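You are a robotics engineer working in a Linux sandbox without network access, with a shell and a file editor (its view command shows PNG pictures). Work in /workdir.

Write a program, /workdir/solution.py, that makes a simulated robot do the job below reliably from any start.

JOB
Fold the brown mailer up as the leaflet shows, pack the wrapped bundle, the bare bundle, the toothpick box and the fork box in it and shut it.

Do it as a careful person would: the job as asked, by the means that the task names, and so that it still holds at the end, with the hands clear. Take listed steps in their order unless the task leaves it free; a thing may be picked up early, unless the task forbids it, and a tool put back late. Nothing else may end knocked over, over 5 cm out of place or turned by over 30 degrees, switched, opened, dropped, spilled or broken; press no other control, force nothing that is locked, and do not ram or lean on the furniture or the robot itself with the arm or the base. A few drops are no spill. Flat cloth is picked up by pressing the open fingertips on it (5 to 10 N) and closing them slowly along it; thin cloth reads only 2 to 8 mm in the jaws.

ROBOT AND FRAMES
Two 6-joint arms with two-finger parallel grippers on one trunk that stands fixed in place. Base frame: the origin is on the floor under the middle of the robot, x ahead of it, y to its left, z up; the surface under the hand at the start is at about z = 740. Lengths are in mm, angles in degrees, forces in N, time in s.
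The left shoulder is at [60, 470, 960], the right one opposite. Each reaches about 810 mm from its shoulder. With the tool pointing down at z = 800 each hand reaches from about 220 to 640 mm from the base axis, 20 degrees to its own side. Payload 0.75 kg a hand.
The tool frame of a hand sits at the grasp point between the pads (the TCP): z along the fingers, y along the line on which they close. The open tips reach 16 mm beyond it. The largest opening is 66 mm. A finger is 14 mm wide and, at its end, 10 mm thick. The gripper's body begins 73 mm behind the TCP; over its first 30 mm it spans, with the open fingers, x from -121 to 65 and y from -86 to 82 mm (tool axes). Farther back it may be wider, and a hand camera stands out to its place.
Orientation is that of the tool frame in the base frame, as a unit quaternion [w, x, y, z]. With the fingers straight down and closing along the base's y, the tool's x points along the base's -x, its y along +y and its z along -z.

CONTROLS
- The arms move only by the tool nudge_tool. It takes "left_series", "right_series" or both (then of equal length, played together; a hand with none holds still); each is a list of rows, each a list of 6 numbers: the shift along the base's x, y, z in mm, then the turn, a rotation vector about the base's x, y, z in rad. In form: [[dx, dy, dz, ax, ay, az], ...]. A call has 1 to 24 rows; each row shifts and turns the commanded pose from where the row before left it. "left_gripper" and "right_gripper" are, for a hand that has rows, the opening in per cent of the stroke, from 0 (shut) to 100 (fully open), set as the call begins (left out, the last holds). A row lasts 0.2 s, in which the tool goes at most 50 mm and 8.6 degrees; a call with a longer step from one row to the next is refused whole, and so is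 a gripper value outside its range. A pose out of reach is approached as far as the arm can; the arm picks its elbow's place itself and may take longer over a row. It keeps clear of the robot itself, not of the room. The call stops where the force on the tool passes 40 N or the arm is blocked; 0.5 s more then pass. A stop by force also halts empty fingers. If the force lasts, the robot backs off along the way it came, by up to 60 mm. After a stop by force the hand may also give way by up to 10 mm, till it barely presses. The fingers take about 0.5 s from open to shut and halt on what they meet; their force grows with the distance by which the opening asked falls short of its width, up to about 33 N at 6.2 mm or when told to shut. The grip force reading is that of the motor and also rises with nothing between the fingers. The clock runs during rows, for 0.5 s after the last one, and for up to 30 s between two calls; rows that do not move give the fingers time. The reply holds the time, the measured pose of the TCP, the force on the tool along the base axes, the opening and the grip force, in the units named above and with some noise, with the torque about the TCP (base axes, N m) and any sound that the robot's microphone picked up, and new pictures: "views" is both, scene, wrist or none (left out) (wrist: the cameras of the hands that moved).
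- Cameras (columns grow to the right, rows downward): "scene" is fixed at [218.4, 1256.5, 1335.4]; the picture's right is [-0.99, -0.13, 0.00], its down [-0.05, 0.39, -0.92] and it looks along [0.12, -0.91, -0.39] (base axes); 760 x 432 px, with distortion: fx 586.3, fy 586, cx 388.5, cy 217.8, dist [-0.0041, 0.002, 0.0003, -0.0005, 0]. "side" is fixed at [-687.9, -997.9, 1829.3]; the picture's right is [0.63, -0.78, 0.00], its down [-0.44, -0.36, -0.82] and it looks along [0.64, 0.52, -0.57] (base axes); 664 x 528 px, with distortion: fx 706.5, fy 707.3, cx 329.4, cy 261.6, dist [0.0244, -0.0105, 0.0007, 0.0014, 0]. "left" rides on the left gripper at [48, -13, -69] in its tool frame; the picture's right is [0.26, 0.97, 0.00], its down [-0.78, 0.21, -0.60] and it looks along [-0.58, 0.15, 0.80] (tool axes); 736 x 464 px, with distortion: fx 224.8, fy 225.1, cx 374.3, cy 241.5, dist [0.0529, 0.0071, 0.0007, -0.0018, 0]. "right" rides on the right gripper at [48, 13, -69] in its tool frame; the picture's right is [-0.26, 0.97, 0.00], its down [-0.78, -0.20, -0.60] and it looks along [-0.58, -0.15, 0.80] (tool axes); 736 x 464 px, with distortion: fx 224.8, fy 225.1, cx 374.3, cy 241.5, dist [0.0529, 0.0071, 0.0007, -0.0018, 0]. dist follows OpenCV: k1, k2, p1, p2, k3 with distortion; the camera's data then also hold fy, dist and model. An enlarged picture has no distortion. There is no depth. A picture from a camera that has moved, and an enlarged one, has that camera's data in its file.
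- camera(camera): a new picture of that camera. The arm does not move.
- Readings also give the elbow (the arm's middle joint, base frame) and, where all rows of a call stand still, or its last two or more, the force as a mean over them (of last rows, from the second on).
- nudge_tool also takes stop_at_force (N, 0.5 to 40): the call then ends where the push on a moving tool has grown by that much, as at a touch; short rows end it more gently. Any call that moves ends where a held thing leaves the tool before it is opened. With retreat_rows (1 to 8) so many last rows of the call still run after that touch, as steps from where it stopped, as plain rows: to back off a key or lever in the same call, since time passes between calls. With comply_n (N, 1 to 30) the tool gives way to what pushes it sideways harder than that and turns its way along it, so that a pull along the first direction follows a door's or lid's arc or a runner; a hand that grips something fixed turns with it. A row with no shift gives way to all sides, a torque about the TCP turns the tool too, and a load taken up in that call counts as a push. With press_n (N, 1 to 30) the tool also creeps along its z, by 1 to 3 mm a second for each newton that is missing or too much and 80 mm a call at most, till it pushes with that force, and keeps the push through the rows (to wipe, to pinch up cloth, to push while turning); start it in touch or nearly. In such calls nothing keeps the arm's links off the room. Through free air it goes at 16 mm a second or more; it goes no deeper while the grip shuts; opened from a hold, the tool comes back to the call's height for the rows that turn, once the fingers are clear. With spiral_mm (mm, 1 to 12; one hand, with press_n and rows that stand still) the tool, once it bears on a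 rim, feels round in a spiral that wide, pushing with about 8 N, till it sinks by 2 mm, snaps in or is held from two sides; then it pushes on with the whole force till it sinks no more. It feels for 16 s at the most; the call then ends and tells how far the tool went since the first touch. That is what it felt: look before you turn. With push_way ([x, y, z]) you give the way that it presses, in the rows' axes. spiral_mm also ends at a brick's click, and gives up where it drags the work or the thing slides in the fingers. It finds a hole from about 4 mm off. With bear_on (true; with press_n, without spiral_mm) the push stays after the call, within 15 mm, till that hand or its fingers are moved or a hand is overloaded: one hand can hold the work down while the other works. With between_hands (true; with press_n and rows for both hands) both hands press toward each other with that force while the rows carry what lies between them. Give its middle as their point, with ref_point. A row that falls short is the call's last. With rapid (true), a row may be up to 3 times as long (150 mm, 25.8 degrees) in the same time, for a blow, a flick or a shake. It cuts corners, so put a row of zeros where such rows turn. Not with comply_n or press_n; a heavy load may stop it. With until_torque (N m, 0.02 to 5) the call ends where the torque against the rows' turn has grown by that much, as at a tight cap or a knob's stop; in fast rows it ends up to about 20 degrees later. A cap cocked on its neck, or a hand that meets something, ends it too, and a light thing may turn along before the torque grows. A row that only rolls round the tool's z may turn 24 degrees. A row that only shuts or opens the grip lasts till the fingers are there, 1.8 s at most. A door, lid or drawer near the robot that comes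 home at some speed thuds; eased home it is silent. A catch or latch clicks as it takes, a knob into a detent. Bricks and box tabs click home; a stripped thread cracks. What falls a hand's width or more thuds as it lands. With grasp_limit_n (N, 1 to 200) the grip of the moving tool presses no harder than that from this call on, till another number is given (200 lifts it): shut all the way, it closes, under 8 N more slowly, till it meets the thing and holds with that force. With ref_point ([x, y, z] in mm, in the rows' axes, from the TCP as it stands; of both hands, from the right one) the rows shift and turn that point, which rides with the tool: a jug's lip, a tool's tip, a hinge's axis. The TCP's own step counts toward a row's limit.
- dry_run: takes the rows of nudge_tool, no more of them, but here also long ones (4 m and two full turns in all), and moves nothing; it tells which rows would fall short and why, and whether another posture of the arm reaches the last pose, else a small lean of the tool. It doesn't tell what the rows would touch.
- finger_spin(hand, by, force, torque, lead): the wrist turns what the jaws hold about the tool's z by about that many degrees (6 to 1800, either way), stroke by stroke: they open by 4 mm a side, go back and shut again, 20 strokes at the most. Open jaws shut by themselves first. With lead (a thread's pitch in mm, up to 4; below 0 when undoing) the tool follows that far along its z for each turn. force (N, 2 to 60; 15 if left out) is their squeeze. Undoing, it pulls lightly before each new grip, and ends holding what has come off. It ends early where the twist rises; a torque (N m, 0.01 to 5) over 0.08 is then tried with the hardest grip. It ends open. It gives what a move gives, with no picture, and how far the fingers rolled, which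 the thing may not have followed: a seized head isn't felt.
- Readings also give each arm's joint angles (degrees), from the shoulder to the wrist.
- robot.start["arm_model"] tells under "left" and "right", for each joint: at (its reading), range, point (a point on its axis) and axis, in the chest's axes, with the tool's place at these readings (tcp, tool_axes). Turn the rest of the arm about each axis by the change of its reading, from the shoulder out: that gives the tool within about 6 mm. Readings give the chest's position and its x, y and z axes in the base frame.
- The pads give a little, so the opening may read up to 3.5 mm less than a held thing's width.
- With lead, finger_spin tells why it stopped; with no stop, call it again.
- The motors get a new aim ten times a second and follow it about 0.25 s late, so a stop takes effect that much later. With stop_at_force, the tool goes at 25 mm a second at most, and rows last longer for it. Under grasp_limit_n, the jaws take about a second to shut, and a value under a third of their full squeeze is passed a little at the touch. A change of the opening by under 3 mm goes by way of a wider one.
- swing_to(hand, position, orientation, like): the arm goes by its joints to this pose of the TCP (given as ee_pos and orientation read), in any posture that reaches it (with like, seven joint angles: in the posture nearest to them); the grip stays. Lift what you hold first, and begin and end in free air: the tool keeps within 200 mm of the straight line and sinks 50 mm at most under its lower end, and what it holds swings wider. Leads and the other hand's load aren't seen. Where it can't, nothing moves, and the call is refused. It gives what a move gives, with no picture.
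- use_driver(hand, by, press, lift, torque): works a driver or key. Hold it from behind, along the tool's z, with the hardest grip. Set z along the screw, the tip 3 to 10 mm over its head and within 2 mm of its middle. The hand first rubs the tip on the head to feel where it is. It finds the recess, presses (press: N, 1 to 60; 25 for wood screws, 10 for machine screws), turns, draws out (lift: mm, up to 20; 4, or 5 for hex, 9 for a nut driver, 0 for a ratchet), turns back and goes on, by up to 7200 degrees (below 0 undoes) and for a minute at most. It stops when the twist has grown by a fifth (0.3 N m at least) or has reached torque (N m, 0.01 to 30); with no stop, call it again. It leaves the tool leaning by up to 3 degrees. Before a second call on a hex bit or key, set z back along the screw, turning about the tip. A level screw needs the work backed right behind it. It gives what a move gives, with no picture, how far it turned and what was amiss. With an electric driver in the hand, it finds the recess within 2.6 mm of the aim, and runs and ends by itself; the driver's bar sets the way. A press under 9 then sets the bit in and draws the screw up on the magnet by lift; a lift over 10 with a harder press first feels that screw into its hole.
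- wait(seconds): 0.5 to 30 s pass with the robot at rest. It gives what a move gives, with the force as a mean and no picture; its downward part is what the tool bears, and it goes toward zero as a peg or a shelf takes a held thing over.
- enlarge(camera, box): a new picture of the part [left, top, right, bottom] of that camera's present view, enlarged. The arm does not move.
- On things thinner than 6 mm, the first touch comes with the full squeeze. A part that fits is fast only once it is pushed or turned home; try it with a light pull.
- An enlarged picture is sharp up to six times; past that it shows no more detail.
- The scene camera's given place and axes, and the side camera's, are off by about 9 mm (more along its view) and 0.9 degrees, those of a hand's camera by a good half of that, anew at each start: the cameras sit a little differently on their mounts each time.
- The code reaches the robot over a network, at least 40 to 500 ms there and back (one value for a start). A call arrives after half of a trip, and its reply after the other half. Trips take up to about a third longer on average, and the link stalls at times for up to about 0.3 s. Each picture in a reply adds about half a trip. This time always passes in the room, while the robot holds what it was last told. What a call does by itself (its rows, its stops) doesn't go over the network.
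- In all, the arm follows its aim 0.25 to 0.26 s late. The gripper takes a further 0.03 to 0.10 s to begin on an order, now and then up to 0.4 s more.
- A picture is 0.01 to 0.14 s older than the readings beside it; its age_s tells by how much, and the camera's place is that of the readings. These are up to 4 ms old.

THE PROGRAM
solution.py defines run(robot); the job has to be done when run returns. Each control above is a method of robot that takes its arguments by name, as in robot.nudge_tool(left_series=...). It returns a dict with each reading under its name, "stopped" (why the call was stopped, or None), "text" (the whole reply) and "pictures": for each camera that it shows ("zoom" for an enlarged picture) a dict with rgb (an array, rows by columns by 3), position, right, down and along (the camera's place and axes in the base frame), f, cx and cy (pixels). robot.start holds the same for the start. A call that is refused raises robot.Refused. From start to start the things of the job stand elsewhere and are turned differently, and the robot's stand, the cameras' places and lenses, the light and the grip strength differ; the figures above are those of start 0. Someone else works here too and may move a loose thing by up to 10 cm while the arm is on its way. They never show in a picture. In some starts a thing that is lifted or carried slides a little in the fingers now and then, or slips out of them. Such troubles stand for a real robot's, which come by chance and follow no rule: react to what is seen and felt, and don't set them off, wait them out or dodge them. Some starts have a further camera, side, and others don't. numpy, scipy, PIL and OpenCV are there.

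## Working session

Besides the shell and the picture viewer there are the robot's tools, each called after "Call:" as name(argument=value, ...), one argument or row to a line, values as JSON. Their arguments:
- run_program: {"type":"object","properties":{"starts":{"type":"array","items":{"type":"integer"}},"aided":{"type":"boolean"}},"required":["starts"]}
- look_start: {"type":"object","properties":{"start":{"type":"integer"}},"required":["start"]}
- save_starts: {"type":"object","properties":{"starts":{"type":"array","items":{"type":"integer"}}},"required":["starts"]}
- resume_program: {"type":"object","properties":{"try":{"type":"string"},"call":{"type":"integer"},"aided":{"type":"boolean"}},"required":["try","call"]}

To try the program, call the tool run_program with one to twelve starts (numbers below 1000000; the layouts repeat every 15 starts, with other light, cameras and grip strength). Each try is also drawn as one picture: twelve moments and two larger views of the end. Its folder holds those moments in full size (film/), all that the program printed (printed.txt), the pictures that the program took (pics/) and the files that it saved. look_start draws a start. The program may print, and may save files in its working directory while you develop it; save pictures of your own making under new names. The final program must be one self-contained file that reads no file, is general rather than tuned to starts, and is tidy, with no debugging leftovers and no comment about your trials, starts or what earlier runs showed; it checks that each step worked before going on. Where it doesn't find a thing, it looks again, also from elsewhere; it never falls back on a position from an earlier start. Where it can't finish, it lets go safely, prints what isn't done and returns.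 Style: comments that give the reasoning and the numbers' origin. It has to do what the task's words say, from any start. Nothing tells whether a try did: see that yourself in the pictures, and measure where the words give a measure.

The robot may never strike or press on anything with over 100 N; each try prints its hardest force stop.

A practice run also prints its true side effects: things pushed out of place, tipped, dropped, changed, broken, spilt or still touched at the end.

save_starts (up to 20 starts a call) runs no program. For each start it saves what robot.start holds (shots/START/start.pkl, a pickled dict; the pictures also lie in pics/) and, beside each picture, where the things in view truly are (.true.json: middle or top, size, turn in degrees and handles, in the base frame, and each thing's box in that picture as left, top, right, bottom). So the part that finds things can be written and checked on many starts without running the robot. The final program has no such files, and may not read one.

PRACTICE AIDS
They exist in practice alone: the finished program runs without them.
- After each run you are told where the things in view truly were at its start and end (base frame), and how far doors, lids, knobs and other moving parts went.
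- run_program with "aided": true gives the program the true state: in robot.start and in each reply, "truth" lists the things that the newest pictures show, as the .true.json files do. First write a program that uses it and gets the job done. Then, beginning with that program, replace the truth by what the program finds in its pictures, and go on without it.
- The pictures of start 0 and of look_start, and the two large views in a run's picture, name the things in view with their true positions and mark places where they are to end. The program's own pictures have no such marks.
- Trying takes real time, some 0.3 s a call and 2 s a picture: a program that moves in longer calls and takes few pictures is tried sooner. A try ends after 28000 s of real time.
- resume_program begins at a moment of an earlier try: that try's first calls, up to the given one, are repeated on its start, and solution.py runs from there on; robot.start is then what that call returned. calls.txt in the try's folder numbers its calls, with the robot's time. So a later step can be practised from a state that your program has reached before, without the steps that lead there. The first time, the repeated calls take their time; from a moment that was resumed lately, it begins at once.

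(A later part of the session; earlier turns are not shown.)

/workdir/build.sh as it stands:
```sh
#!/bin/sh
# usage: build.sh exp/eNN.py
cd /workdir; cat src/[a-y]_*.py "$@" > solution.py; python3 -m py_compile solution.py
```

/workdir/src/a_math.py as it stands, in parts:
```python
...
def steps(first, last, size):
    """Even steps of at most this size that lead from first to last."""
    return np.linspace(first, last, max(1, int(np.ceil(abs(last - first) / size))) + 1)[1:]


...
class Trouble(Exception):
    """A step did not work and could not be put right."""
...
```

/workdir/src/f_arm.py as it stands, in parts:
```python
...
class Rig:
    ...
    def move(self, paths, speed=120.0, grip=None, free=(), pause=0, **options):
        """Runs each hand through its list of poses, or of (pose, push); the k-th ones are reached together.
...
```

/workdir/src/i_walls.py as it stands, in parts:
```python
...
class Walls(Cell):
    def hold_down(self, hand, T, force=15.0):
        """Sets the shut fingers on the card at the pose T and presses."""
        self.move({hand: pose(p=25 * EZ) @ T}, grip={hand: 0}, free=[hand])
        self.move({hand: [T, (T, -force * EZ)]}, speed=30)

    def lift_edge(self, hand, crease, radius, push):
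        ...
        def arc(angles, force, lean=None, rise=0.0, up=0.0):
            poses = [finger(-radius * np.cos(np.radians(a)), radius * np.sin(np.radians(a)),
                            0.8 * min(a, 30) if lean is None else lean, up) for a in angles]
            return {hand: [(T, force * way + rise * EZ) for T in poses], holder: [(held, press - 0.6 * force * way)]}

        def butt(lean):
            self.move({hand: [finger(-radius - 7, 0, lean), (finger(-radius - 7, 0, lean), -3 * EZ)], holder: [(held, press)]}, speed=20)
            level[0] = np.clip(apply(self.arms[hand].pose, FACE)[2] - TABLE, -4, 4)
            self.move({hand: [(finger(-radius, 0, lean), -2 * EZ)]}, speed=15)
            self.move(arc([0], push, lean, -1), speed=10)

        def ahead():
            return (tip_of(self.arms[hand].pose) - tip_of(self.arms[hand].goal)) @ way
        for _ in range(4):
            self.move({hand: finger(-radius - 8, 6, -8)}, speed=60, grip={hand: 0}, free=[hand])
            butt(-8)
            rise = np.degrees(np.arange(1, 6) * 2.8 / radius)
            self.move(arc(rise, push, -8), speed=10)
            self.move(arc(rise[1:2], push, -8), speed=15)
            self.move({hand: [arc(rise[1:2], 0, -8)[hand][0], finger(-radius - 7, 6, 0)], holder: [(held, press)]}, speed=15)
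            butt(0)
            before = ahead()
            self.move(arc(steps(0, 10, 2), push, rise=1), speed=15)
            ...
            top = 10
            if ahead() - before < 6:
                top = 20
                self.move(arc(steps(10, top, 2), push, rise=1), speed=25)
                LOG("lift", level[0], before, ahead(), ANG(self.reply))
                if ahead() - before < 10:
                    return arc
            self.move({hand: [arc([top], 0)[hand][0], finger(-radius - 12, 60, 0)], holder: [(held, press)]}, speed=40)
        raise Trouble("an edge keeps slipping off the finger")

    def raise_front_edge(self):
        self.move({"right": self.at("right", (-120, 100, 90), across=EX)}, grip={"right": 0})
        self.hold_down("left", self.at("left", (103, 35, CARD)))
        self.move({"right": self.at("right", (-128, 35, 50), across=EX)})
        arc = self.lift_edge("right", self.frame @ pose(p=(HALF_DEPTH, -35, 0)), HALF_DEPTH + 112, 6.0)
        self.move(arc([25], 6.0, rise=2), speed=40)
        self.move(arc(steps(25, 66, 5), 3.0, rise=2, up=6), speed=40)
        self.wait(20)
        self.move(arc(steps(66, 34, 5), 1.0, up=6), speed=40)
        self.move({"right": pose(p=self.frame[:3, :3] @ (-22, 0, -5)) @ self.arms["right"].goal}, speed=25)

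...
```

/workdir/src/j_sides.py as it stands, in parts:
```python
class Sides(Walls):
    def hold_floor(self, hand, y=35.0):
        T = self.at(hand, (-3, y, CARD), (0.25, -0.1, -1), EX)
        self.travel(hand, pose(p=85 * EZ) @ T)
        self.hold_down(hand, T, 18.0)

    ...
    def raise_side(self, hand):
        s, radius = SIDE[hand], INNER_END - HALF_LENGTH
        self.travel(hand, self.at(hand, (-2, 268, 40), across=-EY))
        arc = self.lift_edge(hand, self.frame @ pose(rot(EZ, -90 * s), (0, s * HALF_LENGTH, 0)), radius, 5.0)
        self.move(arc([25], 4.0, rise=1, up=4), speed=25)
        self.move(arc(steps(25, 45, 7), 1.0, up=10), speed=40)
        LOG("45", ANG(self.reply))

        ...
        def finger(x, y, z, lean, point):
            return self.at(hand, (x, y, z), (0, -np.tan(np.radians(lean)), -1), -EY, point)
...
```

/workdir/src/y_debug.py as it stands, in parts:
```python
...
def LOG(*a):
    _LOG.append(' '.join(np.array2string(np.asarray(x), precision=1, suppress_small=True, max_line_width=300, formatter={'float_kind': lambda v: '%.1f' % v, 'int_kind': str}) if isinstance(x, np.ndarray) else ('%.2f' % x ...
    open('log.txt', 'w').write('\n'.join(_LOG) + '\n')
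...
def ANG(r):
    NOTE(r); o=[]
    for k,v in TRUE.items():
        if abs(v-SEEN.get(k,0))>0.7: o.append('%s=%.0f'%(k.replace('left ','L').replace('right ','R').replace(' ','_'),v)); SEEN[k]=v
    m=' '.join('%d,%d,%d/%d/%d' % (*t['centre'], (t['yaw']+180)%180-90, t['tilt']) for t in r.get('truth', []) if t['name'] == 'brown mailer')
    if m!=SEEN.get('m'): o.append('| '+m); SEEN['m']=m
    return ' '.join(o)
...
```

```bash
cd /workdir && cat src/x_geom.py src/y_debug.py && cat exp/e21.py exp/e22.py && cat tmp/show.sh tmp/snaps.py
```

```text
from scipy.spatial import cKDTree, ConvexHull
def _box(x,y,z): return np.array([(a,b,c) for a in x for b in y for c in z],float)
def _surf(V,d=3.5):
    H=ConvexHull(V); out=[]
    for t in V[H.simplices]:
        n=int(max(np.linalg.norm(t[0]-t[1]),np.linalg.norm(t[0]-t[2]),np.linalg.norm(t[1]-t[2]))/d)+1
        a,b=np.meshgrid(np.arange(n+1),np.arange(n+1)); k=a+b<=n
        out.append(t[0]+a[k,None]/n*(t[1]-t[0])+b[k,None]/n*(t[2]-t[0]))
    P=np.concatenate(out); return P[np.unique(np.round(P/(d*.7)).astype(int),axis=0,return_index=True)[1]]
PAD=_box((-7,7),(0,9.5),(16,-12))
FING=_box((-17.5,15.5),(1.5,22),(-12.5,-40)); FING2=_box((-25.5,25.5),(4,26.5),(-40,-73))
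def _cyl(r,z0,z1): return np.array([(r*np.cos(a),r*np.sin(a),z) for a in np.arange(8)*np.pi/4 for z in (z0,z1)])
def _fixed(s): return {'rail':_box((-21,21),(-82,82),(-73,-99)),'plate':_box((-34,34),(-35,35),(-95,-99)),'cube':_box((39,65),(-s*13-13,-s*13+13),(-67,-93)),'motor':_box((-39,14),(-23,23),(-88,-133)),
   'd405':np.array([(x,y,z) for x,z in ((-118,-114),(-103,-90),(-62,-113),(-76,-138),(-38,-133),(-38,-115)) for y in (-23,23)],float),'wrist':_cyl(40,-133,-225)}
_S={'pad':_surf(PAD,2),'fing':_surf(FING),'fing2':_surf(FING2)}; _F={h:{k:(V,_surf(V,4.5)) for k,V in _fixed(SIDE[h]).items()} for h in HANDS}
_FORE=_cyl(36,0,300); _FORES=_surf(_FORE,9)
_DT={n:cv2.distanceTransform((PANEL_MAP!=k).astype(np.uint8),cv2.DIST_L2,5)/MAP_SCALE for k,n in enumerate(NAMES)}
def card_gap(P,poses,names=NAMES):
    best=(1e9,None)
    for n in names:
        L=apply(inv(poses[n]),P); c=(L[:,:2]-MAP_ORIGIN)*MAP_SCALE; cc=np.clip(c,0,np.array(PANEL_MAP.shape[::-1])-1); i=np.round(cc).astype(int)
        d=np.hypot(_DT[n][i[:,1],i[:,0]]+np.linalg.norm(c-cc,axis=1)/MAP_SCALE,np.maximum(np.abs(L[:,2])-1.5,0)).min()
        if d<best[0]: best=(d,n)
    return best

def cloud(hand,chain,q,g):
    T,ax,pt=chain.frames(q); out={}
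    for s,n in ((1,'+'),(-1,'-')):
        for k in ('pad','fing','fing2'): out[k+n]=apply(T,(_S[k][::3]+[0,g/2,0])*[1,s,1])
    for k,(V,S) in _F[hand].items(): out[k]=apply(T,S[::3])
    out['fore']=apply(hand_pose(pt[2],pt[3]-pt[2],ax[1],np.zeros(3)),_FORES[::2])
    return out
CHECK=[1]
def PLAN(rig,plan,speed,grip):
    if not CHECK[0] or getattr(rig,'frame',None) is None: return
    poses=panel_poses(rig.frame,{**rig.angles,**TRUE}); worst={}; n=len(plan['left'])
    moving=[h for h in HANDS if np.abs(plan[h][-1][0]-rig.arms[h].aim-rig.arms[h].offset).max()>0.5]
    if not moving: return
    for i in range(n):
        C={h:cloud(h,rig.arms[h].chain,plan[h][i][0],(grip or {}).get(h,rig.arms[h].opening)) for h in HANDS}
        for h in moving:
            for k,P in C[h].items():
                found=[]
                if k[:3] not in ("pad","fin") or (speed>=100 and i>=2): found.append((*card_gap(P,poses),6))
                if k[:3] not in ('pad','fin'): found.append((P[:,2].min()-TABLE,'table',25))
                found.append((np.maximum(P[:,0]-160,P[:,2]-838).min(),'stand',8))
                found.append((np.maximum(np.maximum(640-P[:,0],P[:,1]+80),P[:,2]-980).min(),'leaflet',10))
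                for d,name,lim in found:
                    key='%s %s/%s'%(h[0].upper(),k.strip('+-'),name)
                    if d<lim and d<worst.get(key,(99,))[0]: worst[key]=(d,i)
        if i%2==0:
            d=cKDTree(np.concatenate(list(C['left'].values()))[::2]).query(np.concatenate(list(C['right'].values()))[::2],distance_upper_bound=40)[0].min()
            if d<25 and d<worst.get('hands',(99,))[0]: worst['hands']=(d,i)
    if worst:
        import sys
        f=sys._getframe(2); LOG('  NEAR %s:%s:%d'%((f.f_back or f).f_code.co_name,f.f_code.co_name,f.f_lineno),'#%d'%(rig.robot.n+1),'; '.join('%s %.0f@%d/%d'%(k,d,i,n) for k,(d,i) in worst.items()))


import pickle
_LOG = []
_T0 = time.time()
def LOG(*a):
    _LOG.append(' '.join(np.array2string(np.asarray(x), precision=1, suppress_small=True, max_line_width=300, formatter={'float_kind': lambda v: '%.1f' % v, 'int_kind': str}) if isinstance(x, np.ndarray) else ('%.2f' % x if isinstance(x, float) else str(x)) for x in a))
    open('log.txt', 'w').write('\n'.join(_LOG) + '\n')
_CALLS = [0]
QUIET = [0]; JERR = [0]
DATA = []
def TRACE(rig, paths):
    NOTE(rig.reply)
    if QUIET[0] and not rig.reply['stopped'] and 'out of reach' not in rig.reply['text']: return
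    r = rig.reply
    o = ['  #%d t=%.1f' % (rig.robot.n, r['time_s'])]
    for h in paths:
        a = rig.arms[h]
        F = getattr(rig, 'frame', np.eye(4))
        o += [h[0].upper(), apply(inv(F), tip_of(a.pose)), 'err', (tip_of(a.pose) - tip_of(a.goal)) @ F[:3, :3], 'F', np.round(a.force).astype(int)] + (['op', '%.1f' % a.opening] if a.opening > 0.3 else [])
    if JERR[0]: o += [np.round(10 * (rig.arms[h].joints - rig.arms[h].aim)).astype(int) for h in paths]
    if r['stopped']: o += ['STOPPED', r['stopped'][:230]]
    extra = [l for l in r['text'].split('\n') if not l.startswith(('time_s', 'left', 'right', 'chest')) and l.strip()]
    if 'truth' in r: o += [ANG(r)]
    LOG(*o, *[e[:150] for e in extra if 'picture' not in e and 'camera' not in e and not e.startswith('stop')], *[l[:200] for l in r['text'].split('\n') if 'out of reach' in l])
SEEN={}
def ANG(r):
    NOTE(r); o=[]
    for k,v in TRUE.items():
        if abs(v-SEEN.get(k,0))>0.7: o.append('%s=%.0f'%(k.replace('left ','L').replace('right ','R').replace(' ','_'),v)); SEEN[k]=v
    m=' '.join('%d,%d,%d/%d/%d' % (*t['centre'], (t['yaw']+180)%180-90, t['tilt']) for t in r.get('truth', []) if t['name'] == 'brown mailer')
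    if m!=SEEN.get('m'): o.append('| '+m); SEEN['m']=m
    return ' '.join(o)
class Counting:
    def __init__(self, robot, n=0):
        self._r, self.n, self.start, self.Refused = robot, n, robot.start, robot.Refused
    def __getattr__(self, name):
        f = getattr(self._r, name)
        def g(**k):
            self.n += 1
            r = f(**k)
            for l in r['text'].split('\n'):
                if any(w in l for w in ('click', 'thud', 'sound', 'crack', 'heard')): LOG('  SOUND #%d' % self.n, l[:160])
            return r
        return g
def SAVE(job, name):
    r, rep = job.robot, job.reply
    job.robot = None; job.reply = {k: v for k, v in rep.items() if k != 'pictures'}
    d = dict(job.__dict__); d['arms'] = {h: dict(a.__dict__, chain=a.chain.__dict__) for h, a in job.arms.items()}
    pickle.dump((r.n, d), open('ck_%s.pkl' % name, 'wb'))
    job.robot, job.reply = r, rep
    LOG('CHECKPOINT', name, 'call', r.n, 'real %.0f' % (time.time() - _T0))
def LOAD(cls, robot, path):
    n, d = pickle.load(open(path, 'rb'))
    job = cls.__new__(cls); job.__dict__.update(d); job.robot = Counting(robot, n); job.arms = {}
    for h, a in d['arms'].items():
        arm = Arm.__new__(Arm); arm.push = NO_PUSH; arm.__dict__.update(a); arm.chain = Chain.__new__(Chain); arm.chain.__dict__.update(a['chain']); job.arms[h] = arm
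    JOB.append(job); TRUE.update(job.angles)
    return job
_SN = [0]
def SNAP(job, tag, centre=(0, 0, 40), width=420, cam='scene'):
    c = apply(inv(job.scene), apply(job.frame, centre)); uv = c[:2] / c[2] * job.scene_K[0, 0] + job.scene_K[:2, 2]; w = width / c[2] * job.scene_K[0, 0]
    x0 = np.clip(uv[0] - w / 2, 0, 760 - w); y0 = np.clip(uv[1] - w * 0.284, 0, 432 - w * .568)
    r = job.robot.enlarge(camera='scene', box=[int(x0), int(y0), int(x0 + w), int(y0 + w * 0.568)])
    im = np.ascontiguousarray(r['pictures']['zoom']['rgb'][..., ::-1]).copy(); _SN[0] += 1
    cv2.putText(im, '%d %s' % (_SN[0], tag), (5, 24), 0, 0.8, (0, 0, 255), 2); cv2.imwrite('snap_%02d.jpg' % _SN[0], im)
    LOG('SNAP', _SN[0], tag, ANG(r), *[x for h,a in job.arms.items() for x in (h[0].upper(), (tip_of(a.pose)-tip_of(a.goal))@job.frame[:3,:3], 'op%.1f'%a.opening)])
    return r


def run(robot):
    try: go(robot)
    except Trouble as e:
        LOG('TROUBLE',e)
        if JOB: SNAP(JOB[0],'trouble',(0,0,60),560)
JOB=[]
TRUE={}
def short(n): return n[13:].replace('wall top','top').replace(' wall','').replace('lid wing','wing').replace('tuck flap','tuck')
def NOTE(r):
    for t in r.get('truth',[]):
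        if 'now' in t and t['name'].startswith('brown mailer '): TRUE[short(t['name'])]=t['now']
def true_pose(r):
    T={t['name']:t for t in r['truth']}; m=T['brown mailer']
    A=[(0,0)]; B=[m['centre'][:2]]
    for n,p in {'left outer wall':(0,137.2),'right outer wall':(0,-137.2),'front wall':(-55.5,0),'back wall':(55.5,0)}.items():
        if 'brown mailer '+n in T: A.append(p); B.append(T['brown mailer '+n]['pivot'][:2])
    A=np.array(A,float);B=np.array(B,float); a=A-A.mean(0); b=B-B.mean(0); y0=np.radians((m['yaw']+180)%180-90); w=8000
    yaw=np.arctan2((a[:,0]*b[:,1]-a[:,1]*b[:,0]).sum()+w*np.sin(y0),(a*b).sum()+w*np.cos(y0)); R=rot(EZ,np.degrees(yaw))
    return pose(R,np.append(B.mean(0)-R[:2,:2]@A.mean(0),740))
def PEEK(j,frame=True):
    r=j.reply; NOTE(r); j.angles.update({k:v for k,v in TRUE.items() if k in HINGES})
    if frame:
        F=true_pose(r); d=inv(j.frame)@F; j.frame=F
        LOG('PEEK moved',d[:2,3],'%.1f'%yaw_of(d),ANG(r))
    else: LOG('PEEK',ANG(r))


def go(robot):
    j=LOAD(Sides,robot,'/workdir/runs/037_start4/ck_D.pkl'); QUIET[0]=1
    j.hold_floor('left',60)
    j.raise_side('right'); PEEK(j); SAVE(j,'45')
    if TRUE['right outer']<20: return
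    j.roll_side('right'); SAVE(j,'E')
    j.move({'right':[j.arms['right'].goal,pose(p=(0,12,40))@j.arms['right'].goal]},speed=40); LOG('off',ANG(j.reply))


def go(robot):
    j=LOAD(Sides,robot,'/workdir/runs/037_start4/ck_D.pkl'); QUIET[0]=1; CHECK[0]=0
    j.hold_floor('left',60); j.travel('right',j.at('right',(-2,268,40),across=-EY))
    hand,holder='right','left'; R=j.arms[hand]; radius=INNER_END-HALF_LENGTH
    held,press=j.arms[holder].goal,-18*EZ
    j.move({hand:j.at(hand,(-2,268,40),across=-EY),holder:(held,press)})
    def trial(tag,push,lean0,leank,rise,z0,single,speed=15,top=8,n=4):
        PEEK(j) if single else None
        crease=true_pose(j.reply)@pose(rot(EZ,90),(0,-HALF_LENGTH,0)); way=crease[:3,0]
        def finger(x,z,lean): return crease@hand_pose((x,0,z),(np.tan(np.radians(lean)),0,-1),EX,FACE)
        def st():
            NOTE(j.reply); P=panel_poses(true_pose(j.reply),TRUE)['right inner']; e=apply(inv(crease),apply(P,(0,-INNER_END,-1.5))); f=apply(inv(crease),apply(R.pose,FACE))
            return 'f %.1f,%.1f e %.1f,%.1f'%(f[0]+radius,f[2],e[0]+radius,e[2]),e[2]
        j.move({hand:finger(-radius-8,6,lean0),holder:(held,press)},speed=60,free=[hand])
        if z0<=0:
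            j.move({hand:[finger(-radius-7,0,lean0),(finger(-radius-7,0,lean0),-3*EZ)]},speed=20)
            j.move({hand:[(finger(-radius,0,lean0),-2*EZ)]},speed=15)
        else:
            j.move({hand:[finger(-radius-7,-1,lean0),finger(-radius-5,z0,lean0),finger(-radius,z0,lean0)]},speed=20)
        def arc(angles,rise): return {hand:[(finger(-radius*np.cos(np.radians(a)),z0+radius*np.sin(np.radians(a)),lean0+leank*a),push*way+rise*EZ) for a in angles],holder:[(held,press-0.6*push*way)]}
        j.move(arc([0],-1 if z0<=0 else 0),speed=10); o=[st()[0]]
        if single:
            for a in (0.5,1,2,3,4,6,8): j.move(arc([a],rise),speed=speed); o.append(st()[0])
        else:
            j.move(arc(steps(0,top,2),rise),speed=speed); o.append(st()[0])
        LOG(tag,'OK' if st()[1]>9 else 'SLIP',' | '.join(o))
        T=R.goal; j.move({hand:[T,pose(p=-12*way)@T],holder:(held,press)},speed=60)
    trial('pre',5,-8,0,0,0,1)
    trial('single',5,0,0.8,1,0,1)
    for k in range(3):
        trial('V1',5,0,0.8,1,0,0)
        trial('V2 push8',8,0,0.8,1,0,0)
        trial('V3 hover',5,0,0.8,0,1.0,0)
        trial('V4 over',5,-8,0,0,0,0)
        trial('V5 norise',5,0,0,0,0,0)
#!/bin/sh
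# usage: show.sh [ids] [cols]  -> log and snaps of the newest run
cd /workdir; d=$(ls -d runs/* | tail -1); echo $d; cut -c1-${W:-420} $d/log.txt | tail -${N:-60}; grep -A12 Traceback $d/printed.txt | tail -8; python3 tmp/snaps.py $(basename $d) ${1:-all} ${2:-3} 2>/dev/null
import sys,glob,cv2,numpy as np
d=sorted(glob.glob('/workdir/runs/%s*'%sys.argv[1]))[-1]; fs=sorted(glob.glob(d+'/snap_*.jpg'))
cols=int(sys.argv[3]) if len(sys.argv)>3 else 3
if len(sys.argv)>2 and sys.argv[2]!='all': fs=[d+'/snap_%02d.jpg'%int(i) for i in sys.argv[2].split(',')]
w=min(760,1500//cols); h=int(w*.571)
ims=[cv2.resize(cv2.imread(f),(w,h),interpolation=cv2.INTER_AREA) for f in fs]
while len(ims)%cols: ims.append(np.zeros_like(ims[0]))
cv2.imwrite('/workdir/tmp/p.png',np.vstack([np.hstack(ims[i:i+cols]) for i in range(0,len(ims),cols)]))
```

```bash
cd /workdir && cat src/b_kin.py src/d_view.py src/e_fit.py src/g_calib.py
```

```text
class Chain:
    """An arm's kinematics. The right arm reads as the mirror image of the left one."""

    def __init__(self, start, hand):
        model = start["arm_model"][hand]
        points = np.array(model["point"])
        self.side = SIDE[hand]
        self.shoulder = points[1] + np.round(start["chest position"], -1)
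        self.upper = np.linalg.norm(points[3] - points[1])
        self.fore = np.linalg.norm(points[5] - points[3])
        self.hand = np.linalg.norm(model["tcp"] - points[5])
        elbow = points[3] - points[1]
        self.crank = np.degrees(np.arctan2(np.hypot(*elbow[:2]), elbow[2])) - model["at"][1]
        self.range = np.delete(np.array(model["range"]), 2, 0)

    def frames(self, q):
        """The tool's pose, and each joint's axis and a point on it."""
        s = self.side
        R1 = rot(EZ, -s * q[0])
        elbow = self.shoulder + R1 @ rot(EY, q[1] + self.crank) @ EZ * self.upper
        R3 = R1 @ rot(EY, q[1] + q[2])
        wrist = elbow + R3[:, 2] * self.fore
        R4 = R3 @ rot(EZ, -s * q[3])
        R5 = R4 @ rot(EY, q[4])
        R6 = R5 @ rot(EZ, -s * q[5])
        axes = np.array([-s * EZ, R1[:, 1], R1[:, 1], -s * R3[:, 2], R4[:, 1], -s * R5[:, 2]])
        points = np.array([self.shoulder, self.shoulder, elbow, wrist, wrist, wrist])
        return pose(R6, wrist + R6[:, 2] * self.hand), axes, points

    def forward(self, q):
        return self.frames(q)[0]

    def place_wrist(self, wrist):
        """The first three joints, elbow up, for a place of the wrist."""
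        w = wrist - self.shoulder
        d = min(np.linalg.norm(w), self.upper + self.fore - 0.5)
        lean = np.arctan2(np.hypot(w[0], w[1]), w[2])
        a = np.arccos((self.upper ** 2 + d * d - self.fore ** 2) / (2 * self.upper * d))
        b = np.arccos((self.fore ** 2 + d * d - self.upper ** 2) / (2 * self.fore * d))
        q1 = np.degrees(lean - a) - self.crank
        return -self.side * np.degrees(np.arctan2(w[1], w[0])), q1, np.degrees(lean + b) - q1

    def inverse(self, T, flipped=False):
        """The joints for a pose. All planned poses bend the wrist the same way, so it never has to flip."""
        s = self.side
        q0, q1, q2 = self.place_wrist(T[:3, 3] - T[:3, 2] * self.hand)
        M = (rot(EZ, -s * q0) @ rot(EY, q1 + q2)).T @ T[:3, :3]
        roll = -s * np.degrees(np.arctan2(M[1, 2], M[0, 2]))
        bend = np.degrees(np.arccos(np.clip(M[2, 2], -1, 1)))
        spin = -s * np.degrees(np.arctan2(M[2, 1], -M[2, 0]))
        wrist = (roll + 180, -bend, spin + 180) if flipped else (roll, bend, spin)
        return (np.array([q0, q1, q2, *wrist]) + 180) % 360 - 180

    def between(self, a, b, s):
        """The joints a share s of the way from a to b: the tips go straight and the wrist's joints turn evenly."""
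        q = a + s * (b - a)
        tip = (1 - s) * tip_of(self.forward(a)) + s * tip_of(self.forward(b))
        for _ in range(8):
            T, axes, points = self.frames(q)
            miss = tip - tip_of(T)
            if np.linalg.norm(miss) < 0.05:
                break
            J = np.radians(np.cross(axes[:3], tip_of(T) - points[:3])).T
            q[:3] += np.linalg.solve(J.T @ J + 0.05 * np.eye(3), J.T @ miss)
        return q

    def length(self, a, b):
        """The size of a move in mm, by its fastest sixth. A degree counts as 5 mm, much as in a row's limits."""
        poses = [self.forward(self.between(a, b, s)) for s in np.linspace(0, 1, 7)]
        change = np.array([untwist(inv(A) @ B) for A, B in zip(poses, poses[1:])])
        return max(6 * np.linalg.norm(change[:, :3], axis=1).max(),
                   30 * np.degrees(np.linalg.norm(change[:, 3:], axis=1).max()), 3 * np.abs(b - a).max())

    def margin(self, T):
        """How far a pose is inside the arm's limits: the least of the joints' room in degrees and the reach in mm."""
        q = self.inverse(T)
        reach = self.upper + self.fore - np.linalg.norm(T[:3, 3] - T[:3, 2] * self.hand - self.shoulder)
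        return min(reach, (q - self.range[:, 0]).min(), (self.range[:, 1] - q).min())


# ---------------------------------------------------------------------------
# Pictures
# ---------------------------------------------------------------------------
class View:
    """One picture, made free of distortion, with its camera's pose (x right, y down, z along)."""

    def __init__(self, picture):
        rgb = np.ascontiguousarray(picture["rgb"], np.uint8)
        self.K = np.array([[picture["f"], 0, picture["cx"]], [0, picture.get("fy", picture["f"]), picture["cy"]], [0, 0, 1]])
        if picture.get("dist") is not None:
            rgb = cv2.undistort(rgb, self.K, np.array(picture["dist"], float))
        axes = np.array([picture["right"], picture["down"], picture["along"]], float).T
        self.given = pose(Rotation.from_matrix(axes).as_matrix(), picture["position"])
        self.pose = self.given
        self.rgb = rgb
        self.size = np.array(rgb.shape[1::-1])
        # Logarithms turn shade and colour cast into plain offsets; the 6 tames the grain in the dark.
        log = np.log(cv2.GaussianBlur(rgb.astype(np.float32), (0, 0), 0.7) + 6)
        self.light = log.mean(2)
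        self.warm = log[..., 0] - log[..., 2]
        self.green = log[..., 1] - (log[..., 0] + log[..., 2]) / 2
        self.dark = np.percentile(self.light, 90) - 1.15

    def project(self, points, camera=None):
        c = apply(inv(self.pose if camera is None else camera), points)
        depth = np.maximum(c[..., 2:], 1.0)
        return c[..., :2] / depth * self.K[[0, 1], [0, 1]] + self.K[:2, 2], c[..., 2]

    def rays(self, pixels):
        xy = (np.asarray(pixels, float) - self.K[:2, 2]) / self.K[[0, 1], [0, 1]]
        return np.concatenate([xy, np.ones_like(xy[..., :1])], -1) @ self.pose[:3, :3].T

    def on_plane(self, pixels, z):
        rays = self.rays(pixels)
        return self.pose[:3, 3] + rays * ((z - self.pose[2, 3]) / rays[..., 2:])

    def inside(self, pixels, border=0):
        return ((pixels >= border) & (pixels <= self.size - 1 - border)).all(-1)


def sample(image, pixels):
    pixels = np.asarray(pixels, np.float32)
    if not pixels.size:
        return np.zeros(pixels.shape[:-1] + image.shape[2:], image.dtype)
    flat = pixels.reshape(-1, pixels.shape[-2], 2)
    return cv2.remap(image, flat[..., 0], flat[..., 1], cv2.INTER_LINEAR,
                     borderMode=cv2.BORDER_REPLICATE).reshape(pixels.shape[:-1] + image.shape[2:])


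def cast(poses, origin, rays):
    """For rays from one origin: the first panel hit (-1: none), and at what multiple of the ray."""
    first = np.full(rays.shape[:-1], -1)
    reach = np.full(rays.shape[:-1], np.inf)
    for k, name in enumerate(NAMES):
        T = poses[name]
        o, d = (origin - T[:3, 3]) @ T[:3, :3], rays @ T[:3, :3]
        t = -o[2] / np.where(np.abs(d[..., 2]) < 1e-9, 1e-9, d[..., 2])
        hit = (t > 0) & (t < reach) & (panel_at(o + t[..., None] * d) == k)
        first[hit], reach[hit] = k, t[hit]
    return first, reach


def lineage(name):
    """The hinges that move a panel."""
    return [] if name == "floor" else lineage(PANELS[name][0]) + [name]


MOVED_BY = np.array([[hinge in lineage(name) for hinge in HINGES] for name in NAMES])


def outline_points(view, poses):
    """Rim points that the model shows against something other than card: panel, place, pixel, outward way."""
    panel = RIM[:, 0].astype(int)
    T = np.array([poses[name] for name in NAMES])[panel]
    mid = np.einsum("nij,nj->ni", T[:, :3, :2], RIM[:, 1:3]) + T[:, :3, 3]
    out = np.einsum("nij,nj->ni", T[:, :3, :2], RIM[:, 3:5])
    face = T[:, :3, 2]
    eye = view.pose[:3, 3]
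    # The plane through the eye and the edge touches the card at whichever face lies farther out.
    across = np.cross(np.cross(face, out), mid - eye)
    across *= np.sign((across * out).sum(1, keepdims=True)) / np.linalg.norm(across, axis=1, keepdims=True)
    points = mid + face * np.sign((across * face).sum(1, keepdims=True)) * CARD / 2
    pixels, depth = view.project(points)
    way = (across @ view.pose[:3, :3])[:, :2]
    way /= np.linalg.norm(way, axis=1, keepdims=True) + 1e-9
    keep = (depth > 25) & view.inside(pixels, 4)
    _, reach = cast(poses, eye, mid - 0.7 * out - eye)
    keep &= reach > 1 - 2.5 / np.maximum(depth, 1)
    behind, _ = cast(poses, eye, view.rays(np.stack([pixels + way * 3, pixels + way * 6])))
    keep &= (behind < 0).all(0)
    return panel[keep], points[keep], pixels[keep], way[keep]


def peak(score, curve):
    """Per row: where the score is highest, refined by a parabola through the curve, and that score."""
    best = np.clip(score.argmax(1), 1, score.shape[1] - 2)
    rows = np.arange(len(best))
    a, b, c = curve[rows, best - 1], curve[rows, best], curve[rows, best + 1]
    return best + np.clip(0.5 * (a - c) / np.minimum(a - 2 * b + c, -1e-6), -1, 1), score[rows, best]


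def find_outline(view, pixels, way, span):
    """Along each normal: the offset (px) of the step from warm card to paler ground, and a 0..1 weight."""
    steps = np.arange(-span - 5, span + 6)
    where = pixels[:, None] + way[:, None] * steps[None, :, None]
    warm, light = sample(view.warm, where), sample(view.light, where)
    n = len(steps) - 10

    def band(values, first):
        return sum(values[:, first + k:first + k + n] for k in range(3)) / 3
    drop = band(warm, 1) - band(warm, 7)
    lit = np.minimum(band(light, 0), band(light, 8)) > view.dark
    slope = warm[:, 4:4 + n] - warm[:, 6:6 + n]
    score = np.where(lit & (drop > 0.18), slope, 0) * (1 - 0.5 * (steps[5:-5] / span) ** 2)
    offset, height = peak(score, slope)
    hidden = ~lit[:, max(0, span - 3):span + 4].any(1) & (height <= 0.04)
    return offset - span, np.where(hidden, -1.0, height > 0.04)


def pull_of(view, points, way):
    """Pixels gained along `way` per mm that each point moves, in the camera's axes; and the points in those axes."""
    c = apply(inv(view.pose), points)
    return np.column_stack([way, -(way * c[:, :2]).sum(1) / c[:, 2]]) * view.K[0, 0] / c[:, 2:], c


class Fit:
    """Fits the mailer's frame, its creases and the cameras' poses to the edges in some pictures.

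    Each unknown is tied to its first value by a standard deviation; a crease without one stays as given.
    """

    def __init__(self, views, frame, angles, frame_sd, angle_sd, camera_sd, spans):
        self.views, self.frame, self.angles = views, frame, dict(angles)
        first = [frame, np.array([angles.get(name, 0.0) for name in HINGES])] + [view.pose for view in views]
        sd = np.concatenate([frame_sd, [angle_sd.get(name, 0) for name in HINGES], *camera_sd])
        stiffness = 1 / np.maximum(sd, 1e-5) ** 2
        for span in spans:
            found = [self.measure(view, span) for view in views]
            for _ in range(3):
                J, miss, weight = self.linearise(found, span)
                now = np.array([self.angles.get(name, 0.0) for name in HINGES])
                drift = np.concatenate([untwist(inv(first[0]) @ self.frame), now - first[1]]
                                       + [untwist(inv(T) @ view.pose) for T, view in zip(first[2:], views)])
                # Wide searches find many wrong edges, so they count for less against the first values.
                self.evidence = J.T @ (J * weight[:, None])
                tie = stiffness * max(1.0, span / 3) ** 2
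                step = np.linalg.solve(self.evidence + np.diag(tie), J.T @ (weight * miss) - tie * drift)
                self.frame = self.frame @ twist(step[:6])
                self.angles = dict(zip(HINGES, now + step[6:6 + len(HINGES)]))
                for k, view in enumerate(views):
                    view.pose = view.pose @ twist(step[6 + len(HINGES) + 6 * k:])
        self.doubt = dict(zip(HINGES, np.sqrt(np.diag(np.linalg.inv(self.evidence + np.diag(stiffness))))[6:]))
        self.panel = np.concatenate([f[0] for f in found])
        self.matched = weight > 0.4
        self.share = self.matched.mean() if len(weight) else 0.0

    def measure(self, view, span):
        poses = panel_poses(self.frame, self.angles)
        panel, points, pixels, way = outline_points(view, poses)
        offset, weight = find_outline(view, pixels, way, span)
        seen = weight >= 0
        T = np.array([inv(poses[name]) for name in NAMES])[panel]
        flat = np.einsum("nij,nj->ni", T[:, :3, :3], points) + T[:, :3, 3]
        return panel[seen], flat[seen], (pixels + way * offset[:, None])[seen], way[seen], weight[seen]

    def linearise(self, found, span):
        poses = panel_poses(self.frame, self.angles)
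        stack = np.array([poses[name] for name in NAMES])
        pivots = np.array([apply(poses[name], [*PANELS[name][1], 0]) for name in HINGES])
        axes = np.array([poses[name][:3, :3] @ np.cross([*PANELS[name][2], 0], EZ) for name in HINGES])
        blocks, misses, weights = [], [], []
        for k, (view, (panel, flat, target, way, weight)) in enumerate(zip(self.views, found)):
            points = np.einsum("nij,nj->ni", stack[panel, :3, :3], flat) + stack[panel, :3, 3]
            miss = ((target - view.project(points)[0]) * way).sum(1)
            pull, c = pull_of(view, points, way)
            world = pull @ view.pose[:3, :3].T
            J = np.zeros((len(panel), 6 + len(HINGES) + 6 * len(self.views)))
            J[:, :3] = world @ self.frame[:3, :3]
            J[:, 3:6] = np.cross(points - self.frame[:3, 3], world) @ self.frame[:3, :3]
            lever = np.cross(points[:, None] - pivots, world[:, None])
            J[:, 6:6 + len(HINGES)] = np.radians((lever * axes).sum(2)) * MOVED_BY[panel]
            J[:, 6 + len(HINGES) + 6 * k:][:, :6] = np.column_stack([-pull, -np.cross(c, pull)])
            blocks.append(J)
            misses.append(miss)
            weights.append(weight / (1 + (miss / (0.3 * span)) ** 2) ** 2)
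        return np.concatenate(blocks), np.concatenate(misses), np.concatenate(weights)


def table_warmth(view):
    """How warm the bare table looks in this camera. Card lies 0.4 above it, and nothing large lies below."""
    grid = np.stack(np.meshgrid(np.arange(270, 640, 8.0), np.arange(-450, 500, 8.0), [TABLE]), -1).reshape(-1, 3)
    pixels, depth = view.project(grid)
    pixels = pixels[view.inside(pixels) & (depth > 20)]
    if len(pixels) < 50:
        raise Trouble("a picture does not show the table")
    warm = sample(view.warm, pixels)[sample(view.light, pixels) > view.dark + 0.3]
    low = np.percentile(warm, 15)
    return np.median(warm[warm < low + 0.18])


def find_blank(view):
    """The flat blank's rough frame, as seen from the view's pose, and the share of the picture that agrees."""
    cell, corner = 5.0, np.array([-50.0, -550.0])
    grid = np.stack(np.meshgrid(corner[0] + cell * np.arange(200), corner[1] + cell * np.arange(220), [TABLE]), -1)[:, :, 0]
    pixels, depth = view.project(grid)
    warm = sample(view.warm, pixels) - table_warmth(view)
    seen = view.inside(pixels) & (depth > 20) & (sample(view.light, pixels) > view.dark)
    card = (np.where((warm > 0.22) & (warm < 0.65), 1, -1) * seen).astype(np.float32)
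    around = np.stack(np.meshgrid(*[cell * np.arange(-62, 63)] * 2), -1)
    best = (-np.inf,)
    for yaw in np.arange(-45.0, 46, 3):
        shape = (panel_at(around @ rot(EZ, yaw)[:2, :2]) >= 0).astype(np.uint8)
        template = (2.0 * shape - cv2.dilate(shape, np.ones((11, 11), np.uint8))).astype(np.float32)
        _, score, _, at = cv2.minMaxLoc(cv2.matchTemplate(card, template, cv2.TM_CCORR))
        if score > best[0]:
            shown = (np.abs(template) * seen[at[1]:at[1] + 125, at[0]:at[0] + 125]).sum()
            best = (score, on_table(*(corner + cell * (np.array(at) + 62)), yaw), score / max(shown, 2000))
    return best[1], best[2]


def finger_edges():
    """Points on the outline of the open fingers' ends (tool frame), the outline's way there, and the way out."""
    rows = []
    for s in (1, -1):
        for u in np.arange(3.0, 36, 3):
            rows.append([(8.3 + 0.2 * u, s * (OPEN / 2 + 2.3 + 0.434 * u), 16 - u), (0.2, s * 0.434, -1), (1, s * 0.3, 0.3)])
            rows.append([(-1.5 - 0.361 * u, s * (OPEN / 2 + 0.099 * u), 16 - u), (-0.361, s * 0.099, -1), (-1, -s, 0)])
        rows += [[(x, s * OPEN / 2, 16), (1, 0, 0), (0, -s, 1)] for x in (1.0, 3.4, 5.8)]
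    return np.array(rows).transpose(1, 0, 2)


MOUNT_SD = spread((3, 3, 6), 0.35)       # the task's "good half" of 9 mm and 0.9 degrees, most along the view


def fit_mount(views, given):
    """Where a hand camera sits in the tool frame, from its open black fingers; also that fit's information."""
    points, along, outward = finger_edges()
    view, x = views[0], np.zeros(6)
    grey = np.median([v.rgb.astype(np.float32).mean(2) for v in views], 0).astype(np.float32)
    for span in (26, 16, 8, 4, 3):
        mount = given @ twist(x)
        pixels = view.project(points, mount)[0]
        way = (view.project(points + along, mount)[0] - pixels)[:, ::-1] * [1, -1]
        way *= (np.sign(((view.project(points + outward, mount)[0] - pixels) * way).sum(1)) / np.hypot(*way.T))[:, None]
        steps = np.arange(-span - 3, span + 4)
        profile = sample(grey, pixels[:, None] + way[:, None] * steps[None, :, None])
        slope = profile[:, 4:-2] - profile[:, 2:-4]
        offset, height = peak(slope * (profile[:, 6:] > 1.6 * profile[:, :-6]), slope)
        target, seen = pixels + way * (offset - span)[:, None], height > 12

        def misses(x):
            miss = ((view.project(points, given @ twist(x))[0] - target) * way).sum(1)
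            return np.concatenate([miss * seen / max(0.7, span / 6), x / MOUNT_SD])
        result = least_squares(misses, x, loss="cauchy", x_scale=MOUNT_SD)
        x = result.x
    if (seen & (np.abs(result.fun[:-6]) < 1.5)).mean() < 0.6:
        raise Trouble("a hand camera does not show its fingertips")
    return given @ twist(x), result.jac.T @ result.jac


# ---------------------------------------------------------------------------
# Calibration: the flat blank is a target of known shape for the hand cameras
# ---------------------------------------------------------------------------
OFFSET_SD = np.array([1.0, 1.5, 1.5, 2.5, 2.5, 2.5])      # degrees; together the task's 2 to 6
STILL = spread(0, 0)


def sight_blank(view):
    """A camera's pose in the flat blank's frame and the information on it, or None if the blank is not clear."""
    frame, agreement = find_blank(view)
    if agreement < 0.5:
        return None
    fit = Fit([view], frame, {}, STILL, {}, [spread(20, 4)], (20, 14, 10, 6, 4, 3, 3))
    if fit.matched.sum() < 60 or fit.share < 0.6:
        return None
    return inv(frame) @ view.pose, fit.evidence[-6:, -6:]


def calibrate(arms, sightings, mounts, frames):
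    """Sets the arms' joint offsets and camera mounts; returns the blank's frames.

    A sighting is (hand, joint readings, number of the blank's frame, camera pose in it, information).
    """
    # The joints' play lets a camera lie about 0.7 mm and 0.12 degrees off any rigid model.
    play = np.diag(spread(0.7, 0.12) ** 2)
    roots = [np.linalg.cholesky(np.linalg.inv(np.linalg.inv(s[4] + 1e-4 * np.linalg.inv(play)) + play)).T for s in sightings]

    def unpack(x):
        hands = {hand: (x[12 * k:][:6], mounts[hand][0] @ twist(x[12 * k + 6:])) for k, hand in enumerate(HANDS)}
        return hands, [frame @ twist([*x[24 + 3 * k:][:2], 0, 0, 0, x[26 + 3 * k]]) for k, frame in enumerate(frames)]

    def misses(x):
        hands, placed = unpack(x)
        out = [root @ untwist(inv(placed[k] @ seen) @ arms[hand].chain.forward(q + hands[hand][0]) @ hands[hand][1])
               for root, (hand, q, k, seen, _) in zip(roots, sightings)]
        for k, hand in enumerate(HANDS):
            out += [x[12 * k:][:6] / OFFSET_SD, np.linalg.cholesky(mounts[hand][1]).T @ x[12 * k + 6:][:6]]
        return np.concatenate(out)
    result = least_squares(misses, np.zeros(24 + 3 * len(frames)), loss="soft_l1", f_scale=2.0, x_scale="jac")
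    hands, placed = unpack(result.x)
    for hand in HANDS:
        arms[hand].offset, arms[hand].mount = hands[hand]
    return placed, np.linalg.norm(result.fun[:6 * len(sightings)].reshape(-1, 6), axis=1)
```

View /workdir/start0/pics/000_scene.png

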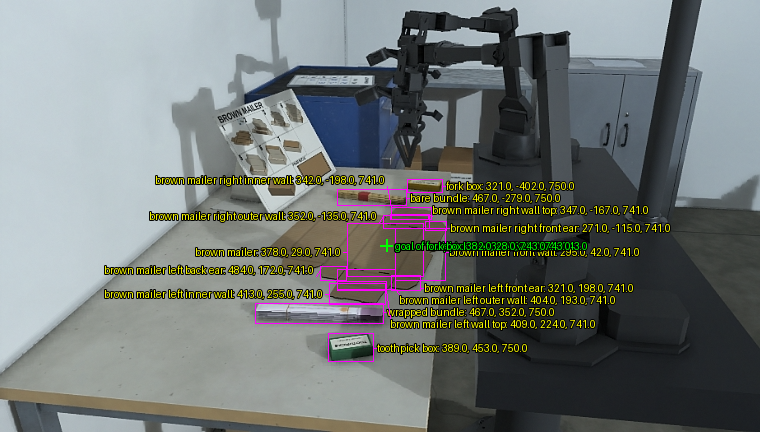

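```bash
cd /workdir && python3 - <<'E'
s=open('src/i_walls.py').read()
a=s.index('        for _ in range(4):\n            self.move({hand: finger(-radius - 8, 6, -8)}')
b=s.index('        raise Trouble("an edge keeps')
s=s[:a]+'''        for attempt in range(6):
            self.move({hand: finger(-radius - 8, 6, -8)}, speed=60, grip={hand: 0}, free=[hand])
            butt(-8)
            if attempt == 0:
                rise = np.degrees(np.arange(1, 5) * 2.5 / radius)
                self.move(arc(rise, push, -8), speed=10)
                self.move(arc(rise[1:2], push, -8), speed=15)
                self.move({hand: [arc(rise[1:2], 0, -8)[hand][0], finger(-radius - 7, 6, -8)], holder: [(held, press)]}, speed=15)
                continue
            before = ahead()
            for low, top, speed in ((0, 10, 15), (10, 22, 25)):
                self.move(arc(steps(low, top, 2), push, rise=1), speed=speed)
                LOG("lift", level[0], before, ahead(), ANG(self.reply))
                if ahead() - before > 6:
                    break
            else:
                return arc
            self.move({hand: [arc([top], 0)[hand][0], finger(-radius - 12, 60, 0)], holder: [(held, press)]}, speed=40)
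'''+s[b:]
s=s.replace("0.8 * min(a, 30) if lean is None else lean","min(a - 8, 24) if lean is None else lean")
s=s.replace("HALF_DEPTH + 112, 6.0)","HALF_DEPTH + 112, 8.0)")
open('src/i_walls.py','w').write(s)
s=open('src/j_sides.py').read()
s=s.replace("radius, 5.0)","radius, 8.0)").replace("self.hold_down(hand, T, 18.0)","self.hold_down(hand, T, 20.0)").replace("arc([25], 4.0, rise=1, up=4)","arc([28], 5.0, rise=1, up=4)").replace("steps(25, 45, 7)","steps(28, 45, 7)")
open('src/j_sides.py','w').write(s)
E
./build.sh exp/e21.py
```

```text
(no output)
```

Call:
resume_program(
  try="037_start4",
  call=99,
  aided=true,
)

```text
start 4: the program ran to its end; ended at 533 s after 50 calls; force stops 0; side effects: sample box is still touched; sample box right inner is still touched; picture: runs/048_start4/film.png
truly, at the start (base frame, mm): brown mailer middle [379.0, 57.0, 741.0], turned -99.0 degrees; wrapped bundle middle [453.0, 365.0, 750.0], turned -85.0 degrees; brown mailer inside top [383.0, 56.0, 743.0], turned -99.0 degrees; bare bundle middle [526.0, -305.0, 750.0], turned -96.0 degrees; toothpick box middle [355.0, 471.0, 750.0], turned -35.0 degrees; fork box middle [414.0, -402.0, 750.0], turned -6.0 degrees; brown mailer right wall top middle [347.0, -138.0, 741.0], turned to 0.0 degrees (shut 90.0, open 0.0); brown mailer right inner wall middle [342.0, -169.0, 741.0], turned to 0.0 degrees (shut 90.0, open 0.0); brown mailer right outer wall middle [352.0, -107.0, 741.0], turned to 0.0 degrees (shut 90.0, open 0.0); brown mailer left front ear middle [323.0, 226.0, 741.0], turned to -0.0 degrees (shut 90.0, open 0.0); brown mailer left outer wall middle [406.0, 221.0, 741.0], turned to 0.0 degrees (shut 90.0, open 0.0); brown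 mailer right front ear middle [272.0, -86.0, 741.0], turned to -0.0 degrees (shut 90.0, open 0.0); brown mailer left wall top middle [411.0, 252.0, 741.0], turned to 0.0 degrees (shut 90.0, open 0.0); brown mailer left inner wall middle [416.0, 283.0, 741.0], turned to 0.0 degrees (shut 90.0, open 0.0); brown mailer right back ear middle [435.0, -113.0, 741.0], turned to 0.0 degrees (shut 90.0, open 0.0); brown mailer left back ear middle [486.0, 200.0, 741.0], turned to 0.0 degrees (shut 90.0, open 0.0)
truly, at the end (base frame, mm): brown mailer middle [360.0, 55.0, 741.0], turned -85.0 degrees; wrapped bundle middle [453.0, 365.0, 750.0], turned -85.0 degrees; brown mailer inside top [364.0, 56.0, 743.0], turned -85.0 degrees; bare bundle middle [526.0, -305.0, 750.0], turned -96.0 degrees; toothpick box middle [355.0, 471.0, 750.0], turned -35.0 degrees; fork box middle [414.0, -402.0, 750.0], turned -6.0 degrees; brown mailer right inner wall middle [370.0, -74.0, 801.0], turned to 69.0 degrees (shut 90.0, open 0.0); brown mailer right front ear middle [333.0, -84.0, 773.0], turned to 82.6 degrees (shut 90.0, open 0.0); brown mailer right wall top middle [372.0, -103.0, 797.0], turned to 43.5 degrees (shut 90.0, open 0.0); brown mailer right outer wall middle [372.0, -93.0, 768.0], turned to 66.0 degrees (shut 90.0, open 0.0); brown mailer front wall middle [299.0, 51.0, 769.0], turned to 78.2 degrees (shut 90.0, open 0.0); brown mailer left front ear middle [311.0, 190.0, 773.0], turned to 80.2 degrees (shut 90.0, open 0.0); brown mailer right back ear middle [408.0, -78.0, 773.0], turned to 82.4 degrees (shut 90.0, open 0.0); brown mailer left back ear middle [387.0, 196.0, 773.0], turned to 79.2 degrees (shut 90.0, open 0.0); brown mailer back wall middle [421.0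, 60.0, 769.0], turned to 77.6 degrees (shut 90.0, open 0.0); brown mailer left outer wall middle [347.0, 221.0, 742.0], turned to 0.3 degrees (shut 90.0, open 0.0)
truly, parts that move: brown mailer right wall top turns from 90 (shut) to 0 (open) degrees: 0 at the start, 0 to 70.8 on the way, 43.5 at the end; brown mailer right inner wall turns from 90 (shut) to 0 (open) degrees: 0 at the start, 0 to 109.8 on the way, 69 at the end; brown mailer right outer wall turns from 90 (shut) to 0 (open) degrees: 0 at the start, 0 to 94.9 on the way, 66 at the end; brown mailer left front ear turns from 90 (shut) to 0 (open) degrees: -0 at the start, -0 to 80.3 on the way, 80.2 at the end; brown mailer left outer wall turns from 90 (shut) to 0 (open) degrees: 0 at the start, 0 to 0.4 on the way, 0.3 at the end; brown mailer right front ear turns from 90 (shut) to 0 (open) degrees: -0 at the start, -0 to 108.3 on the way, 82.6 at the end; brown mailer left wall top turns from 90 (shut) to 0 (open) degrees: 0 at the start, 0 to 0 on the way, -0 at the end; brown mailer left inner wall turns from 90 (shut) to 0 (open) degrees: 0 at the start, 0 to 0 on the way, -0 at the end
```

```bash
cd /workdir && tmp/show.sh all 2
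```

```text
runs/048_start4
lift -0.08 2.83 5.13 front=73 back=73 lid=1 tuck=-1 Lfront_ear=80 Lback_ear=79 Rfront_ear=80 Rback_ear=81 Router=2 Rtop=11 Rinner=10 | 361,58,741/4/0
lift -0.08 2.83 8.13 Router=14 Rtop=12 Rinner=12
45 Router=34 Rtop=10 Rinner=10
PEEK moved [0.4 2.0] 0.7 
CHECKPOINT 45 call 119 real 68
up Rfront_ear=86 Rback_ear=86 Router=82 Rtop=8 Rinner=7
over Rfront_ear=108 Rback_ear=108 Router=95 Rtop=54 Rinner=19
SNAP 1 over  L [0.3 1.0 1.3] op0.2 R [1.3 1.1 5.8] op0.1
down front=72 back=72 Rfront_ear=88 Rback_ear=88 Router=87 Rtop=50 Rinner=72
hook Router=88 Rtop=40 Rinner=96
SNAP 2 hook  L [0.3 0.8 1.3] op0.2 R [-0.5 3.7 3.9] op0.1
32 [-29.1 -127.1 67.8] [-0.0 1.0 25.0] front=73 back=73 Rtop=35 Rinner=106 0
26 [-32.8 -124.9 68.5] [-2.0 3.0 23.0] front=75 back=74 Rtop=37 Rinner=107 0
20 [-34.3 -123.6 67.5] [-3.0 5.0 22.0] front=76 back=76 Router=89 Rtop=41 Rinner=108 0
14 [-35.3 -121.9 66.4] [-3.0 5.0 22.0] front=77 back=77 Rfront_ear=89 Rback_ear=89 Rtop=45 Rinner=107 | 361,57,741/4/0 0
8 [-35.5 -121.2 64.8] [-3.0 5.0 19.0] front=79 back=79 Rtop=50 Rinner=108 | 360,57,741/5/0 0
2 [-35.8 -120.9 63.2] [-4.0 5.0 19.0] front=80 back=80 Rtop=56 0
-3 [-35.6 -121.0 61.8] [-2.0 4.0 18.0] front=81 back=81 Rtop=62 Rinner=106 | 360,56,741/5/0 0
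-6 [-35.7 -120.8 60.7] [-3.0 5.0 18.0] back=82 Rtop=67 Rinner=105 0
-9 [-35.9 -120.9 59.8] [-3.0 3.0 18.0] front=82 Rtop=71 Rinner=104 0
-9 [-36.0 -120.9 59.8] [-2.0 5.0 19.0]  0
-9 [-36.0 -121.0 59.7] [-1.0 6.0 20.0] back=82 | 360,55,741/5/0 0
SNAP 3 shut  L [-1.2 -1.8 1.4] op0.2 R [-8.4 9.8 -1.3] op0.1
CHECKPOINT E call 148 real 176
off front=78 back=78 Rfront_ear=83 Rback_ear=82 Router=66 Rtop=44 Rinner=69
```

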